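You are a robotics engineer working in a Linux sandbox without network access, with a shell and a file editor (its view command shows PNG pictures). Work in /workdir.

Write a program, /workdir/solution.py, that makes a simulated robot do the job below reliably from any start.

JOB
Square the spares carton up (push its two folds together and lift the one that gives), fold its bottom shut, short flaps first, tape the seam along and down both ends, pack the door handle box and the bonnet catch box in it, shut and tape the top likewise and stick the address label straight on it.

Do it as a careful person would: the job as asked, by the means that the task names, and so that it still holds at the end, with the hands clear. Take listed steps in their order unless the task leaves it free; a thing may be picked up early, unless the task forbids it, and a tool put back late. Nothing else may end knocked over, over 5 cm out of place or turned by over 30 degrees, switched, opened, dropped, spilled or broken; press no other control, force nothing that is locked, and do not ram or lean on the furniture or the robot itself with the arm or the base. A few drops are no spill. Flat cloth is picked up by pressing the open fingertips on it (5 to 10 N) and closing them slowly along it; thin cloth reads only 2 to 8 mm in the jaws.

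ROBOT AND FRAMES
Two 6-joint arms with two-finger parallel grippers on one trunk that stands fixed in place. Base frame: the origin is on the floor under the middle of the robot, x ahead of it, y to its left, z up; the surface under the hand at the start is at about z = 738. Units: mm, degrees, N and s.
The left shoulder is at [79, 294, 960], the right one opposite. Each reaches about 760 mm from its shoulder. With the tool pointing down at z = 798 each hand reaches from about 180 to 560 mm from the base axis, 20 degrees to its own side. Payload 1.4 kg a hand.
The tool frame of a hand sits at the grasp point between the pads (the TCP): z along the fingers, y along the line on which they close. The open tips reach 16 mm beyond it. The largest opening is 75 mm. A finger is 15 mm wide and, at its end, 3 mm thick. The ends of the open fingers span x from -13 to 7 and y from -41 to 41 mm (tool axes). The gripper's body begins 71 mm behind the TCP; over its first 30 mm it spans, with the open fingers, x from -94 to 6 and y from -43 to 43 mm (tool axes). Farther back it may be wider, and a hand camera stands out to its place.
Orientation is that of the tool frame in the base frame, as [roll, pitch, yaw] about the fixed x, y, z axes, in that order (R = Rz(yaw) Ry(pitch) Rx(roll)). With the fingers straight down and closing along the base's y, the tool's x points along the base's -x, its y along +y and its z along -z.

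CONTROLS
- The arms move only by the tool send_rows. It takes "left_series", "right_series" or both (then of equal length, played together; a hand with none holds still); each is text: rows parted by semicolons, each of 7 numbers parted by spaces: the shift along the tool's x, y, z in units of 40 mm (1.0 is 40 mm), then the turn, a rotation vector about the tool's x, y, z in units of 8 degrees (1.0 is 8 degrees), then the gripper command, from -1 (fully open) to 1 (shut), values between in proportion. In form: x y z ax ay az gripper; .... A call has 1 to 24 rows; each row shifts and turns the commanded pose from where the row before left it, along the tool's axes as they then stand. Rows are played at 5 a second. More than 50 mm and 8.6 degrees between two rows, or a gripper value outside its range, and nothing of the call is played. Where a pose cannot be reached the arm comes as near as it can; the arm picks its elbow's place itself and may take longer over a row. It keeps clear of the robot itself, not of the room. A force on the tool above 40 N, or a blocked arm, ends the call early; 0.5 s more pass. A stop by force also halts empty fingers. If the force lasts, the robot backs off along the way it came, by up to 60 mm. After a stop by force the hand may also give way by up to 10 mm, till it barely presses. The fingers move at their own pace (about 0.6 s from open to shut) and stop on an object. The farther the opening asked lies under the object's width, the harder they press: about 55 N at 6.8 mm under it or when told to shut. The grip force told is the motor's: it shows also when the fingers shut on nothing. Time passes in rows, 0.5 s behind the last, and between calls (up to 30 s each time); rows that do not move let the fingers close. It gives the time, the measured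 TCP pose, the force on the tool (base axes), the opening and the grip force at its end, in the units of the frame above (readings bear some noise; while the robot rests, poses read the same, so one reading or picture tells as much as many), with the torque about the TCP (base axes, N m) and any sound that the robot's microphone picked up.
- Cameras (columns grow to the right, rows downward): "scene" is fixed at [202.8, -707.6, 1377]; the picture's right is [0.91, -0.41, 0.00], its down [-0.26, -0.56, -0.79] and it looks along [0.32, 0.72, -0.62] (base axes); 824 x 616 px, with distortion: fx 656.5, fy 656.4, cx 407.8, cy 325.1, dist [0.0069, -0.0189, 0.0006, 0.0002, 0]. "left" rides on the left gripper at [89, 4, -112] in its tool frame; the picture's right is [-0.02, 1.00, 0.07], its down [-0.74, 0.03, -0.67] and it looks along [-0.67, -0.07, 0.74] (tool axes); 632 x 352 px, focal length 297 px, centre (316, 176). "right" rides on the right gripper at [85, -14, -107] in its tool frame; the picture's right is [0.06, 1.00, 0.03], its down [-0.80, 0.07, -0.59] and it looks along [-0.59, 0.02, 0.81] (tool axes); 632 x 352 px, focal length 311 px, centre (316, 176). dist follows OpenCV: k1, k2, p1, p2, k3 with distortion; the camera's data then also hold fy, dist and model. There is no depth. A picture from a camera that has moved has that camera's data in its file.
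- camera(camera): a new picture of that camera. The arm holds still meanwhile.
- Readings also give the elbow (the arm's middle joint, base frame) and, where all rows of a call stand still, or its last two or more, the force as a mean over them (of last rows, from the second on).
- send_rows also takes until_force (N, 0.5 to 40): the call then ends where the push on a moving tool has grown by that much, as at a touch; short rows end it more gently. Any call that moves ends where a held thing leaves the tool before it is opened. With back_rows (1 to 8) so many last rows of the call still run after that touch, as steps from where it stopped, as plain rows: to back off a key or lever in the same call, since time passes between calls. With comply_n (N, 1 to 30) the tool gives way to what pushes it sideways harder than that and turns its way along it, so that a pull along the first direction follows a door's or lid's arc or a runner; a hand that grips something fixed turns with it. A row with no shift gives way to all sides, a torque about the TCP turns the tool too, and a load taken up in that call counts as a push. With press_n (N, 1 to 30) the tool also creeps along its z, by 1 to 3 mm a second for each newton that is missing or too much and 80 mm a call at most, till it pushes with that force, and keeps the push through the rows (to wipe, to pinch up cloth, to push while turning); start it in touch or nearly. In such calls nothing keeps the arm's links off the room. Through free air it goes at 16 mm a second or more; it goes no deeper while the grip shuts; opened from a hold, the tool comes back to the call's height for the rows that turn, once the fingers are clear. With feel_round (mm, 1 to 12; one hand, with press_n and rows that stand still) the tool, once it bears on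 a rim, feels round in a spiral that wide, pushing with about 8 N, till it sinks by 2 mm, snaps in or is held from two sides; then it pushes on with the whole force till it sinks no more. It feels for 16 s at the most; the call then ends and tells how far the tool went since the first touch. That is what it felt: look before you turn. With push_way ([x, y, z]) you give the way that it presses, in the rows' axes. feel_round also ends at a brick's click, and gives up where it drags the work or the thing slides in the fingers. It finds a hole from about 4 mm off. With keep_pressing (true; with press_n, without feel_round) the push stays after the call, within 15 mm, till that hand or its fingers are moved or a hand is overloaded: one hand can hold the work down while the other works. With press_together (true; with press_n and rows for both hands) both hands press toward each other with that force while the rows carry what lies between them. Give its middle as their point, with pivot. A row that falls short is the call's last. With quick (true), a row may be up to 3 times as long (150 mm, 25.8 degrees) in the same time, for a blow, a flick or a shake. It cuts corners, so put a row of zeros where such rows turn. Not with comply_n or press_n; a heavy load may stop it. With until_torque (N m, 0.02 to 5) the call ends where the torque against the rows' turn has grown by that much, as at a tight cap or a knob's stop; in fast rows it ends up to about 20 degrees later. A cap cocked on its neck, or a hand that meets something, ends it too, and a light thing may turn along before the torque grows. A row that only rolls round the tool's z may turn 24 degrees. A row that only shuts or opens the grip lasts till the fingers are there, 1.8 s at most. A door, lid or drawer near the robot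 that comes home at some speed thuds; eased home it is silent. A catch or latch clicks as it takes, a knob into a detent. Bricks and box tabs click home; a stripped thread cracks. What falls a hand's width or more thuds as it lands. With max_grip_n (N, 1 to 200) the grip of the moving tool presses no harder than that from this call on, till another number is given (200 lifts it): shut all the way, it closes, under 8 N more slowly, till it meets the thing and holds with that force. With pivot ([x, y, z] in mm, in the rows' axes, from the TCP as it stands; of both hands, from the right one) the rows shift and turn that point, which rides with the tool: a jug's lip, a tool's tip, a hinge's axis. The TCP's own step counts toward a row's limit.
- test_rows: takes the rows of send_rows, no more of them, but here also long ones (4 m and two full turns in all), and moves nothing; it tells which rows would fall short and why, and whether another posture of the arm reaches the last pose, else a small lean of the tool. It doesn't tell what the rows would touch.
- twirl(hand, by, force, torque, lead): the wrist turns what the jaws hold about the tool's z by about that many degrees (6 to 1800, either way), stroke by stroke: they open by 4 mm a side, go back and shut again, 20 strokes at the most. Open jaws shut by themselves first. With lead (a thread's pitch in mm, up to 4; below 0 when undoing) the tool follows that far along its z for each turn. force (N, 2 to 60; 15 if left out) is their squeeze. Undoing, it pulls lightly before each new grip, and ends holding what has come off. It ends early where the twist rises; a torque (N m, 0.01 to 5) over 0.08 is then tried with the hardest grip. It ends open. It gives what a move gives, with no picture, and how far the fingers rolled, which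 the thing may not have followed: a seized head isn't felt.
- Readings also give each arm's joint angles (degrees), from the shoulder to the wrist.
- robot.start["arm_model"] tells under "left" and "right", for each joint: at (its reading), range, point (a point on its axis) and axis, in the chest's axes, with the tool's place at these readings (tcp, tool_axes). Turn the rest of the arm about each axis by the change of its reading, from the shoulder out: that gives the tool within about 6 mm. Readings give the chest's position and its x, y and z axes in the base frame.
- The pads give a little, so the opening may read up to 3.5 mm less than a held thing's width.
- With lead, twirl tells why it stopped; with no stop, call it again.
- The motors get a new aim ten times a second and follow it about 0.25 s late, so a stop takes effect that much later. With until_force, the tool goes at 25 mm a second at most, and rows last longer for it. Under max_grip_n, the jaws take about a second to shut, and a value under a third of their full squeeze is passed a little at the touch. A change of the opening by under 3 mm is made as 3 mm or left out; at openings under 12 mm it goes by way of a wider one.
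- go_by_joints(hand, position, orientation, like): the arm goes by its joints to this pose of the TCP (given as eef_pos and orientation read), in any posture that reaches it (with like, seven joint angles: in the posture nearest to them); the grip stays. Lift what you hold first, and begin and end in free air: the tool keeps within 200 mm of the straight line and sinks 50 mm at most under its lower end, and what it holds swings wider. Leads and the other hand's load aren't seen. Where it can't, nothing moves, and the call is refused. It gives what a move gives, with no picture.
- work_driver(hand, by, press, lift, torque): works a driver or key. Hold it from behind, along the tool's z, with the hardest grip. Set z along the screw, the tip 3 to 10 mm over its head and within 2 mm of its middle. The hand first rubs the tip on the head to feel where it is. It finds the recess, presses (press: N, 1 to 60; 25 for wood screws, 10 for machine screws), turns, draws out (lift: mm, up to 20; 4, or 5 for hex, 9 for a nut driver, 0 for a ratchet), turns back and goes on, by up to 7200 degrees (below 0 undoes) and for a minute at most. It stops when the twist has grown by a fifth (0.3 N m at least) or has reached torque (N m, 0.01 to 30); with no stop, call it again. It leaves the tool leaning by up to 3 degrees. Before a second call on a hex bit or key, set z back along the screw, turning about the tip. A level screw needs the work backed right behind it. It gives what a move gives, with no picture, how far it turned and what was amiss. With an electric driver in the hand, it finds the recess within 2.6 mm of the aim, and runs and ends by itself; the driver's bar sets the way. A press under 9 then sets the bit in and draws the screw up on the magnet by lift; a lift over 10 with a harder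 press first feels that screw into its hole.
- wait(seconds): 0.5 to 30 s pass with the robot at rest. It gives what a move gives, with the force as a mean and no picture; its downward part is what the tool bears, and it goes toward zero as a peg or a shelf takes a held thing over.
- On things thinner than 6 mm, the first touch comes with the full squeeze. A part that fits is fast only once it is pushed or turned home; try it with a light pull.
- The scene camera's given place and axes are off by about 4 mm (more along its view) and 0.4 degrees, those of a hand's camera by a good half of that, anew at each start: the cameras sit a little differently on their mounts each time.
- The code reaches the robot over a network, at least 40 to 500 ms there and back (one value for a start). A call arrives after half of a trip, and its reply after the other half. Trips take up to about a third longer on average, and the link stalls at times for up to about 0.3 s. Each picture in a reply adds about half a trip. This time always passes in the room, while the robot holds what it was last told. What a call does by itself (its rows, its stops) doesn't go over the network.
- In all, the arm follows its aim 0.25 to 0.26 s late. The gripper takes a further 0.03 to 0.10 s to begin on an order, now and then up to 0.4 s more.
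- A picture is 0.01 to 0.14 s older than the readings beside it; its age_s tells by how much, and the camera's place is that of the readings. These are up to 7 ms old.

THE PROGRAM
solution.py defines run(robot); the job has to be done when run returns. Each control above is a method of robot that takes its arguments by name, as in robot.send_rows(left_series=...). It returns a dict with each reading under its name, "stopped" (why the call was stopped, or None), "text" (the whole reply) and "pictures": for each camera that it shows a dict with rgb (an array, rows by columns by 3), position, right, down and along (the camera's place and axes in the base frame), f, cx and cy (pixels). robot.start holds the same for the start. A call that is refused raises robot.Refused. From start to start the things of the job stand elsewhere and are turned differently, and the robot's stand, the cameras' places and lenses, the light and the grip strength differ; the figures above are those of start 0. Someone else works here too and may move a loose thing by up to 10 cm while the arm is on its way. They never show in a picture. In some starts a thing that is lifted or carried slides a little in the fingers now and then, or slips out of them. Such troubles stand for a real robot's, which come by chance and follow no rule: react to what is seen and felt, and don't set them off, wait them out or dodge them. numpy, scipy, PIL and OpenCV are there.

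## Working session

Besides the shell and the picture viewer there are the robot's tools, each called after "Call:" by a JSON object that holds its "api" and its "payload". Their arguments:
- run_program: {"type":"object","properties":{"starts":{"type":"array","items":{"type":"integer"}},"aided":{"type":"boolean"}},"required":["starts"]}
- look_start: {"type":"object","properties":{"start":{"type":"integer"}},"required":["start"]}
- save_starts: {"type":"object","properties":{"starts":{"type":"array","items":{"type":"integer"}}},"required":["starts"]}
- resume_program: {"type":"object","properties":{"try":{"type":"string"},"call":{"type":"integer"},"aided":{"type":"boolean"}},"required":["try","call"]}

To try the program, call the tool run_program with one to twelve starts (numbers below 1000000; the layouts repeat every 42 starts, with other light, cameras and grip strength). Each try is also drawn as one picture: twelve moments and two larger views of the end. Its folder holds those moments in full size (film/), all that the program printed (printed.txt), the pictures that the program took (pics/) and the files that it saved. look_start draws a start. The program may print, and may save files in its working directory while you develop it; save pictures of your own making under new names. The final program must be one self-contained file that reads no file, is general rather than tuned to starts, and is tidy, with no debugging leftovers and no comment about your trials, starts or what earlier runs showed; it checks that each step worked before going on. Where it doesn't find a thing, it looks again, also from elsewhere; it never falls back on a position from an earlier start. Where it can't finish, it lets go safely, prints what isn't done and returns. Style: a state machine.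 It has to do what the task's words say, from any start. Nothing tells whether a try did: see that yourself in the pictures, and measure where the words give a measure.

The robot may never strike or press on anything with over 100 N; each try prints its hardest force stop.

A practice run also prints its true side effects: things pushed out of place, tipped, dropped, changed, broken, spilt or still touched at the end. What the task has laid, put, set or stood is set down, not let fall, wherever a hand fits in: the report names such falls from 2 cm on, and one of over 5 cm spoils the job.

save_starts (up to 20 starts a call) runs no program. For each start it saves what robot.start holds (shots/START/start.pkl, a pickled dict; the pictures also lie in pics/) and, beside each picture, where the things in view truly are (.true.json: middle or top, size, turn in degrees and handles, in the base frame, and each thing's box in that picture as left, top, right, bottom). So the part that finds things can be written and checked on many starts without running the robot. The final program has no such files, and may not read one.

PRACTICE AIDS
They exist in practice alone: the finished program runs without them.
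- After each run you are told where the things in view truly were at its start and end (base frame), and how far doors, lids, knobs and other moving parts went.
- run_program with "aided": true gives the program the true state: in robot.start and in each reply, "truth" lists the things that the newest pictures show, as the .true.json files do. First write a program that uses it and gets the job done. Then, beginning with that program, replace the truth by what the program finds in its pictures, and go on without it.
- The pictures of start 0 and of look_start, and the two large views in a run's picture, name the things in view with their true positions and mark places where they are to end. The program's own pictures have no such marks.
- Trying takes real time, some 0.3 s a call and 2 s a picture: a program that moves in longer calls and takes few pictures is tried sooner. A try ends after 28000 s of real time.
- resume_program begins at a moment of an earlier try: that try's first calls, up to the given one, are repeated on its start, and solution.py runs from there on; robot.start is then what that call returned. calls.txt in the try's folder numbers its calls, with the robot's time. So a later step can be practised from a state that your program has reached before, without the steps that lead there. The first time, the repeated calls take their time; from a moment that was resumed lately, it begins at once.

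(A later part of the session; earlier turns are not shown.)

```bash
cd /workdir && ls && wc -l src/*.py
```

```text
b.sh
exp
mk.py
o.sh
p.sh
pics
runs
shots
solution.py
src
start0
tools
v
z.sh
    90 src/dev0.py
   170 src/dev1.py
   269 src/eyes.py
    51 src/hooks.py
    48 src/hooks2.py
   504 src/job.py
   215 src/kin.py
   144 src/kin0.py
   181 src/kin_old.py
   288 src/rig.py
   403 src/things.py
   222 src/ways.py
  2585 total
```

```bash
cd /workdir && cat src/job.py
```

```text
# ---------------------------------------------------------------- looking and handling

HOME = {"left": vec(-50, -5, 95, 80, 0, 0), "right": vec(36, -18, 108, 80, 0, 0)}
REST = {"left": vec(-35, -38, 108, 85, 0, 0), "right": vec(-5, -38, 108, 85, 0, 0)}
FOLDED = vec(0, -55, 112, 85, 0, 0)
UNSEEN_ROOM = [block(np.eye(4), (0, -1500, 0), (1500, 1500, 855)),
               block(level(158, 321, 0, -38), (0, 0, 0), (1500, 900, 2500)),
               block(np.eye(4), (520, -1500, 0), (1500, 1500, 1040)),
               block(np.eye(4), (290, -1500, 0), (1500, -400, 1040))]
SURVEY = {"left": [(330, 170), (560, 100), (420, -130)],
          "right": [(300, 250), (560, 100), (420, -130), (450, -560), (190, -520)]}
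# Where the carton stands (x, y, yaw) for each piece of work, so that both arms reach well.
STANDS = {"short": (378, -70, -72), "long": (390, -70, -39), "tape": (415, -85, -49),
          "turn": (400, -85, -55), "pack": (385, -35, -50)}


def spread_out(postures, count):
    """Picks postures that differ most, in the order of a short round trip."""
    scaled = postures / postures.std(0)
    distance = np.linalg.norm(scaled[:, None] - scaled, axis=-1)
    picked = [0]
    while len(picked) < count:
        picked.append(distance[picked].min(0).argmax())
    trip = [picked.pop()]
    while picked:
        trip.append(min(picked, key=lambda i: np.linalg.norm(postures[i] - postures[trip[-1]])))
        picked.remove(trip[-1])
    return postures[trip]


def patch(low, high):
    """Points that cover a rectangle just above the bench."""
    return np.mgrid[low[0]:high[0]:9j, low[1]:high[1]:7j, 20:21].reshape(3, -1).T


def room_for(points, frames, blocks):
    """For each frame, how far the points, given in that frame, stay from the blocks."""
    return gaps_to_blocks((apply(frames, points), 0), blocks).min(-1)


def effort(start, goals):
    """A measure, in mm, of the way from a pose on the bench to each of some others."""
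    turn = np.degrees(np.arccos(np.clip(goals[..., :3, 0] @ start[:3, 0], -1, 1)))
    return np.linalg.norm(goals[..., :3, 3] - start[:3, 3], axis=-1) + 2 * turn


def from_above(frames, grips):
    """For each frame and grip, the poses over the grip and at it."""
    at = frames[..., None, :, :] @ grips
    return np.stack([pose(65 * Z) @ at, at], -3)


class Worker:
    """Knows where the things are, and handles them."""

    def __init__(self, robot):
        self.rig = Rig(robot)
        self.eyes, self.arms = Eyes(self.rig), self.rig.arms
        self.carton, self.gun, self.feeder = Carton(), Gun(), Feeder()
        self.boxes = [SmallBox("door handle box", "red", 128.0, (.346, .276)),
                      SmallBox("bonnet catch box", "blue", 84.0, (.611, .447))]
        self.bench = self.leaflet = None
        self.packed = []

    def things(self, *but):
        """The things that stand on the bench."""
        away = [*but, *self.packed, *[arm.thing for arm in self.arms.values()]]
        return [thing for thing in (self.carton, self.gun, self.feeder, self.leaflet, *self.boxes)
                if thing not in away]

    def blocks(self, *but):
        return [part for thing in self.things(*but) for part in thing.blocks()]

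    def room(self, *but):
        return self.bench.blocks() + self.blocks(*but) if self.leaflet else UNSEEN_ROOM

    def rest(self, hand):
        self.rig.travel(hand, link_frames(hand, REST[hand])[-1], self.room())

    def travel(self, hand, goal):
        try:
            self.rig.travel(hand, goal, self.room())
        except NoRoom:
            if self.arms[other_hand(hand)].busy:
                raise
            self.rest(other_hand(hand))
            self.rig.travel(hand, goal, self.room())

    def plan(self, hand, make, options, but=(), **demands):
        """The best of a hand's ways; the things named in but may be touched."""
        return make(*self.rig.choose(hand, make, options, self.room(*but), **demands))

    def plan_both(self, make, options, cost):
        """The best ways of both hands at the carton, with the hands brought to their start."""
        ways, other = {}, None
        for hand in HANDS:
            ways[hand] = self.plan(hand, partial(make, hand), options, [self.carton],
                                   cost=partial(cost, hand), other=other)
            other = arm_balls(hand, joints_for(hand, poses_of(ways[hand]))[0], 0)
        return ways

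    def begin(self, ways, **openings):
        self.rig.jaws(**dict.fromkeys(ways, 0) | openings)
        for hand, way in ways.items():
            self.travel(hand, way[0])
        for hand, way in ways.items():
            if apart(self.arms[hand].aim, poses_of(way)[0])[0] > 1:
                self.rig.travel(hand, way[0], self.room())

    def along(self, ways, first, last, step=8):
        self.rig.follow(step, 5, **{hand: way[first:last] for hand, way in ways.items()})

    def look_over(self, thing, hands, attempt=0):
        views = []
        for hand in hands:
            toward = unit((BASE[hand] - thing.middle) * (1, 1, 0))
            place = (thing.middle + Z * (330 + 25 * attempt)
                     + rot(Z, 55 * attempt * (-1) ** attempt) @ toward * thing.stand_off)
            try:
                views += self.eyes.look_at(hand, thing.middle, place, self.room())
            except NoRoom:
                continue
        return views + (self.eyes.look("scene") if thing is self.carton or attempt else [])

    def find_in(self, views, thing, reach=170):
        alike = [other for other in self.things(thing) if other in (self.gun, self.feeder)
                 and (thing is not self.carton or other is self.gun)]
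        return thing.follow([view.without(alike) for view in views], self.bench, reach,
                            self.bench.beyond() + [part for other in alike for part in other.blocks()])

    def locate(self, thing, hands=HANDS):
        """Looks where a thing is now; if it is not seen, it looks again from elsewhere."""
        for attempt, reach in enumerate((170, 250, 500, 700)):
            views = self.look_over(thing, hands, attempt)
            if views and self.find_in(views, thing, reach):
                return views
        raise Trouble(f"the {thing.name} was not found")

    def pick(self, hand, thing, grip, views):
        """Takes a thing that the views have just shown, after a last look from above it."""
        rig, seen_at = self.rig, thing.frame
        rig.jaws(**{hand: min(thing.girth + 26, 75)})
        self.travel(hand, shifted(seen_at @ grip, 65 * Z))
        rig.settle(hand)
        last = self.eyes.look(hand)
        if not self.find_in(last, thing) or effort(seen_at, thing.frame) > 25:
            raise Trouble(f"the {thing.name} is no longer where it was")
        self.find_in(views + last, thing)
        rig.go(10, **{hand: thing.frame @ grip})
        rig.settle(hand)
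        for _ in range(2):
            rig.jaws(thing.squeeze, **{hand: 0})
        if abs(self.arms[hand].width + 1 - thing.girth) > 7:
            raise Trouble(f"the {thing.name} is not in the jaws as it should be")
        self.arms[hand].take(thing, grip)

    def put_down(self, hand, goal):
        rig, arm = self.rig, self.arms[hand]
        thing, at = arm.thing, goal @ arm.grip
        rig.go(10, **{hand: shifted(at, 15 * Z)})
        rig.settle(hand)
        rig.go(5, **{hand: (at, -Z * thing.weight)})
        thing.put(goal)
        arm.take(None)
        arm.push = NO_PUSH
        rig.jaws(**{hand: min(thing.girth + 20, 75)})
        rig.go(12, **{hand: shifted(at, 65 * Z)})

    def grip_room(self, hand, thing, frames, grips, *but):
        """The room that each grip has on the thing in each frame."""
        return self.rig.rate(hand, from_above(frames, grips), self.room(thing, *but),
                             min(thing.girth + 26, 75))

    def carry(self, thing, hands, grips, goals, views):
        """Carries a thing to the first of the goals that a hand can take it to, if there is one."""
        for hand in hands:
            here = self.grip_room(hand, thing, thing.frame, grips)
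            usable = here > min(6, max(here.max() - 1, -1))
            for goal in goals if usable.any() else ():
                room = np.minimum(self.grip_room(hand, thing, goal, grips[usable]), 10)
                if room.max() > 2:
                    self.pick(hand, thing, grips[usable][room.argmax()], views)
                    arm = self.arms[hand]
                    self.rig.go(8, **{hand: shifted(arm.aim, thing.lift * Z)})
                    if thing is not self.gun:
                        self.travel(hand, shifted(goal @ arm.grip, thing.lift * Z))
                    self.put_down(hand, goal)
                    return True
        return False

    def draw_nearer(self, box, grips):
        """Draws a box by a fingertip on its top to where it can be gripped."""
        outline = patch(-box.size / 2, box.size / 2)
        span = range(-240, 241, 20)
        goals = self.bench.places(box.x + vec(*span), box.y + vec(*span), [box.yaw])
        goals = goals[room_for(outline, goals, self.bench.beyond()) > 10]
        gripped = np.max([self.grip_room(hand, box, goals, grips).max(1) for hand in HANDS], 0) > 14
        for goal in sorted(goals[gripped], key=partial(effort, box.frame)):
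            gaps = room_for(outline, np.linspace(box.frame, goal, 12), self.blocks(box))
            ends = [apply(frame, Z * (box.size[2] + 2)) for frame in (box.frame, goal)]
            for hand in HANDS if gaps.min() >= min(8, gaps[0] - 2) else ():
                try:
                    ways = {hand: self.plan(hand, partial(dragging_way, hand, ends, 3), DRAGGING, [box],
                                            cost=lambda pitch, roll: pitch / 4 + abs(roll) / 9)}
                except NoRoom:
                    continue
                self.begin(ways)
                return self.along(ways, 1, None)
        raise Trouble(f"the {box.name} is out of reach")

    def park(self, box, zones):
        """Puts a box outside some zones, where the left hand can take it up for packing."""
        outline = patch(-box.size / 2, box.size / 2)
        with_fingers = patch(-box.size / 2 - 20 * Y, box.size / 2 + 20 * Y)
        grips = box_grips(box, (0, 15, 30, 45))
        for _ in range(4):
            views = self.locate(box, [min(HANDS, key=lambda h: np.linalg.norm(BASE[h] - box.middle))])
            goals = self.bench.places(range(200, 620, 20), range(-100, 420, 20), range(0, 360, 20))
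            goals = goals[room_for(outline, goals, zones + self.bench.beyond()) > 8]
            goals = goals[room_for(with_fingers, goals, self.blocks(box)) > 8]
            handy = self.grip_room("left", box, goals, box_grips(box), self.carton).max(1) > 9
            order = np.argsort(effort(box.frame, goals) - 1000 * handy)
            if self.carry(box, HANDS, grips, goals[order][:300], views):
                return
            self.draw_nearer(box, grips)
        raise Trouble(f"the {box.name} could not be moved")

    def stand_for(self, work):
        """Where the carton is to stand for some work, and the ground that this work takes."""
        x, y, yaw = STANDS[work]
        ground = ((-118, -170), (118, 135)) if work == "turn" else ((-122, -92), (122, 92))
        frames = self.bench.places(range(x - 20, x + 70, 5), range(y - 130, y + 40, 10), [yaw])
        inside = np.minimum(apply(inv(self.bench.frame), frames[:, :3, 3])[:, 0], 92)
        clear = np.minimum(room_for(patch(*ground), frames, self.blocks(self.carton, *self.boxes)), 5)
        off = np.linalg.norm((frames[:, :2, 3] - (x, y)) * (1, 0.5), axis=1)
        frame = frames[np.argmax(3 * (inside + clear) - off)]
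        return frame, block(frame, (*ground[0], 0), (*ground[1], 100))

    def slide(self, goal):
        """Slides the standing carton between the fingertips, and looks where it has got to."""
        for _ in range(3):
            if effort(self.carton.frame, goal) < 20:
                return
            ways = self.plan_both(partial(sliding_way, self.carton, goal), CLAMPING,
                                  lambda hand, side, tilt, lean: abs(abs(lean) - 25) / 3)
            self.begin(ways)
            self.along(ways, 1, 4)
            self.rig.steer({hand: way[3] for hand, way in ways.items()}, goal[:3, 0])
            self.carton.put(goal)
            self.along(ways, 4, None)
            self.locate(self.carton)
        if effort(self.carton.frame, goal) > 35:
            raise Trouble("the carton does not slide where it should")

    def crease(self, sides, force, seconds):
        """Folds two opposite flaps in, one after the other."""
        def make(hand, *option):
            hinge = self.carton.hinge(sides[HANDS.index(hand)])
            return [station for folder in HANDS
                    for station in creasing_way(hinge, force, hand != folder, *option)]

        ways = self.plan_both(make, CREASING, lambda hand, side, tilt, lean: 0.6 * abs(lean))
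        half = len(ways["left"]) // 2
        self.begin(ways)
        for side, first in zip(sides, (0, half)):
            self.along(ways, first, first + CREASED, 6)
            self.rig.wait(seconds)
            setattr(self.carton, side, 50.0)
            self.along(ways, first + CREASED, first + half, 12)


def box_grips(box, pitches=(6, 0, 12)):
    return np.array([box_grip(box, side, pitch) for pitch in pitches for side in EITHER])


# ---------------------------------------------------------------- the job

class Job(Worker):
    """The state machine: each state does a step, checks it, and names the next state."""

    def __init__(self, robot):
        super().__init__(robot)
        self.views, self.features, self.gun_place = [], [], None

    def come_home(self):
        for hand, arm in self.arms.items():
            drawn_in = FOLDED if hand == "left" and arm.joints[0] > 0 else HOME[hand]
            arm.opening = 0
            self.rig.swing(hand, [np.r_[yaw, drawn_in[1:]] for yaw in (arm.joints[0], HOME[hand][0])]
                           + [HOME[hand]])
        return "survey"

    def look_around(self):
        """Takes pictures of the bench from many postures of each arm."""
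        def keep(views):
            self.views += views
            self.features += [features_of(view) for view in views]

        rig, eyes, random = self.rig, self.eyes, self.eyes.random
        keep(eyes.look(*CAMERAS))
        for hand in HANDS[::-1]:
            marked = [vec(500, -200, 820)]
            for view, (rays, _) in zip(self.views, self.features):
                rays = rays @ view.place[:3, :3].T
                marked += list(view.place[:3, 3] + rays * (820 - view.place[2, 3]) / rays[:, 2:])
            middle = np.median([p for p in marked if 250 < p[0] < 950 and -750 < p[1] < 300], 0)
            middle = 0.7 * middle + 0.3 * vec(400, -80, 740)
            places = random.uniform((50, -500, 980), (500, 300, 1280), (15000, 3))
            places = places[np.abs(np.linalg.norm(places - middle, axis=1) - 510) < 210]
            targets = middle + random.uniform(-70, 70, places.shape)
            for q in spread_out(eyes.viewpoints(hand, targets, places, UNSEEN_ROOM)[0], 18):
                rig.travel(hand, link_frames(hand, q)[-1], UNSEEN_ROOM)
                keep(eyes.look(hand))
            for x, y in SURVEY[hand]:
                target = vec(x, y, 760)
                place = target + 370 * Z + 150 * unit(BASE[hand] - target) * (x > 200)
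                keep(eyes.look_at(hand, target, place, UNSEEN_ROOM))
            rig.travel(hand, link_frames(hand, HOME[hand])[-1], UNSEEN_ROOM)

    def survey(self):
        """Calibrates the arms and finds the bench and all that is on it."""
        def find(thing, views, **steps):
            thing.search(views, 700, taken)
            if self.bench:
                thing.put(self.bench.at(thing.x, thing.y, thing.yaw))
            thing.refine(thing.clearest(views, 16), x=7, y=7, yaw=4, **steps)
            if thing.likeness(thing.clearest(views, 3)) < thing.sure:
                raise Trouble(f"the {thing.name} was not found")

        self.look_around()
        spots = self.eyes.calibrate(self.views, self.features)
        views, taken, self.bench = self.views[-47:], [], None
        find(self.carton, views, z=6)
        self.bench = Bench(views, self.carton.z)
        taken += self.bench.beyond()
        for thing in (self.gun, self.feeder):
            find(thing, views, z=6)
            taken += thing.blocks()
        self.bench.level_with([self.carton, self.gun, self.feeder])
        views = [view.without([self.gun, self.feeder]) for view in views]
        for box in self.boxes:
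            find(box, views, length=8)
        self.leaflet, self.gun_place = Leaflet(spots, self.bench), self.gun.frame
        self.views, self.features = [], []
        return "lay_out"

    def squares_at(self, frame, margin):
        """Whether the flat carton can be squared and stood up from a pose."""
        carton, room = copy.copy(self.carton), self.room(self.carton, *self.boxes)
        carton.put(frame)
        tube = copy.copy(carton)
        tube.open_to(85)
        steps = [(hand, partial(squaring_way, carton, hand), SQUARING) for hand in HANDS]
        steps.append(("left", partial(standing_way, tube, self.stand_for("short")[0]), STANDING))
        return room_for(patch((-205, -60), (205, 60)), frame, self.bench.beyond()) > 10 and all(
            self.rig.rate(hand, np.array([poses_of(make(*o)) for o in itertools.product(*options)]),
                          room, 20).max() > margin for hand, make, options in steps)

    def lay_out(self):
        """Clears the boxes off the work place and draws the flat carton to where both hands reach."""
        carton, outline = self.carton, patch((-182, -127), (182, 127))
        fixed = self.blocks(carton, *self.boxes)
        goals = self.bench.places(range(380, 500, 20), range(-330, -80, 30), range(-110, -79, 10))
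        goals = [(carton.frame, 9)] + [(goal, 18) for goal in
                                       sorted(goals, key=partial(effort, carton.frame))]
        for (goal, margin), bow in itertools.product(goals, (0, 40, 80)):
            path = np.array([shifted(blend(carton.frame, goal, t),
                                     -bow * min(1, 5 * t, 5 - 5 * t) * self.bench.frame[:3, 0])
                             for t in np.linspace(0, 1, 16)])
            gaps = room_for(outline, path, fixed)
            if gaps.min() >= min(10, gaps[0] - 3) and self.squares_at(goal, margin):
                break
        else:
            raise Trouble("there is no room to square the carton")
        zones = [block(frame, (-182, -127, 0), (182, 127, 100)) for frame in path[1:] if margin > 9]
        zones += [block(goal, (-240, -30, 0), (240, 30, 100))]
        zones += [self.stand_for(work)[1] for work in STANDS]
        for box in sorted(self.boxes, key=lambda box: box.x):
            if room_for(patch(-box.size / 2, box.size / 2), box.frame, zones) < 0:
                self.park(box, zones)
        seen_at = carton.frame
        self.locate(carton)
        if effort(seen_at, carton.frame) > 20:
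            return "lay_out"
        if margin == 9:
            return "square"
        path = [frame for frame in path if apart(frame, path[0])[1] < 55]
        spread = rot(Z, -heading(path[len(path) // 2][:3, 0])) @ Y * 95
        ways = self.plan_both(
            lambda hand, *option: dragging_way(
                hand, [apply(frame, 13 * Z - OUTWARD[hand] * spread) for frame in path], 4, *option),
            DRAGGING, lambda hand, pitch, roll: pitch / 4 + abs(roll) / 9)
        self.begin(ways)
        self.along(ways, 1, None)
        carton.put(path[-1])
        self.locate(carton)
        return "lay_out"

    def square(self):
        """Pushes the folds together, lifts the one that gives and folds it well past square."""
        carton = self.carton
        ways = self.plan_both(
            partial(squaring_way, carton), SQUARING, lambda hand, side, tilt, twist:
            abs(tilt - (48 if hand == "left" else 39)) + abs(twist + 15 * OUTWARD[hand]) / 5)
        self.begin(ways, right=10)
        self.along(ways, 1, 3)
        self.along(ways, 3, 5, 4)
        self.along(ways, 5, 9)
        if self.arms["right"].place[2, 3] < carton.z + 55:
            self.along(ways, 1, 2)
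            raise Trouble("the fold did not give")
        self.along(ways, 9, OVERFOLDED)
        self.rig.wait(10)
        self.along(ways, OVERFOLDED, None, 10)
        carton.open_to(85.0)
        self.locate(carton)
        if carton.skew < 72:
            raise Trouble("the carton did not stay square")
        return "stand_up"

    def stand_up(self):
        """Stands the tube on its top flaps, so that its bottom is uppermost."""
        carton, rig, goal = self.carton, self.rig, self.stand_for("short")[0]
        ways = {"left": self.plan("left", partial(standing_way, carton, goal), STANDING, [carton],
                                  cost=lambda side, lean: abs(lean + 35) / 3, opening=40)}
        self.rest("right")
        self.begin(ways, left=60)
        self.along(ways, 1, 2, 12)
        self.arms["left"].opening = 20
        self.along(ways, 2, 3)
        rig.jaws(left=0)
        if not 1 < self.arms["left"].width < 9:
            raise Trouble("the flap is not in the jaws")
        self.along(ways, 3, -1, 12)
        carton.lying = False
        carton.put(goal)
        rig.jaws(left=45)
        self.along(ways, -1, None, 12)
        self.locate(carton)
        return "fold_short"

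    def fold_short(self):
        """Folds the short flaps in, so far that they stay down."""
        carton = self.carton
        self.slide(self.stand_for("short")[0])
        if min(carton.left, carton.right) < 25:
            self.crease(("left", "right"), 5.5, 1)
            self.locate(carton)
            if min(carton.left, carton.right) < 25:
                raise Trouble("a short flap did not fold")
        ways = self.plan_both(lambda hand, *option: overfolding_way(carton.hinge(hand), *option),
                              (EITHER, (16, 21, 26)), lambda hand, side, tilt: tilt)
        self.begin(ways)
        self.along(ways, 1, 7)
        self.rig.wait(14)
        self.along(ways, 7, None, 10)
        carton.left = carton.right = 85.0
        self.locate(carton)
        if min(carton.left, carton.right) < 66:
            raise Trouble("the short flaps do not stay down")
        return "fold_long"

    def fold_long(self):
        """Folds the long flaps in over the short ones."""
        carton, rig = self.carton, self.rig
        self.slide(self.stand_for("long")[0])
        if carton.back < 28:
            hinge = carton.hinge("back")
            ways = {"left": self.plan("left", partial(tucking_way, hinge), [(-60, -52, -68)], [carton]),
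                    "right": self.plan("right", partial(pinning_way, hinge), [(18, 24)], [carton])}
            self.begin(ways, left=40, right=75)
            self.along(ways, 1, 2, 12)
            rig.jaws(left=0)
            rig.go(8, right=ways["right"][2])
            rig.follow(8, 4, left=ways["left"][2:5])
            rig.wait(10)
            rig.go(left=ways["left"][5])
            rig.jaws(left=40)
            rig.go(12, left=ways["left"][6], right=ways["right"][0])
            carton.back = 35.0
            self.locate(carton)
        self.crease(("back", "front"), 7.5, 10)
        self.locate(carton)
        if min(carton.back, carton.front) < 42:
            raise Trouble("the long flaps do not stay down")
        return "take_gun"

    def run(self):
        state, failures = "come_home", {}
        while state:
            try:
                state = self.step(state)
            except Trouble as trouble:
                print("TROUBLE", state, trouble)
                raise

    def step(self, state):
        return getattr(self, state)()


def run(robot):
    Job(robot).run()
```

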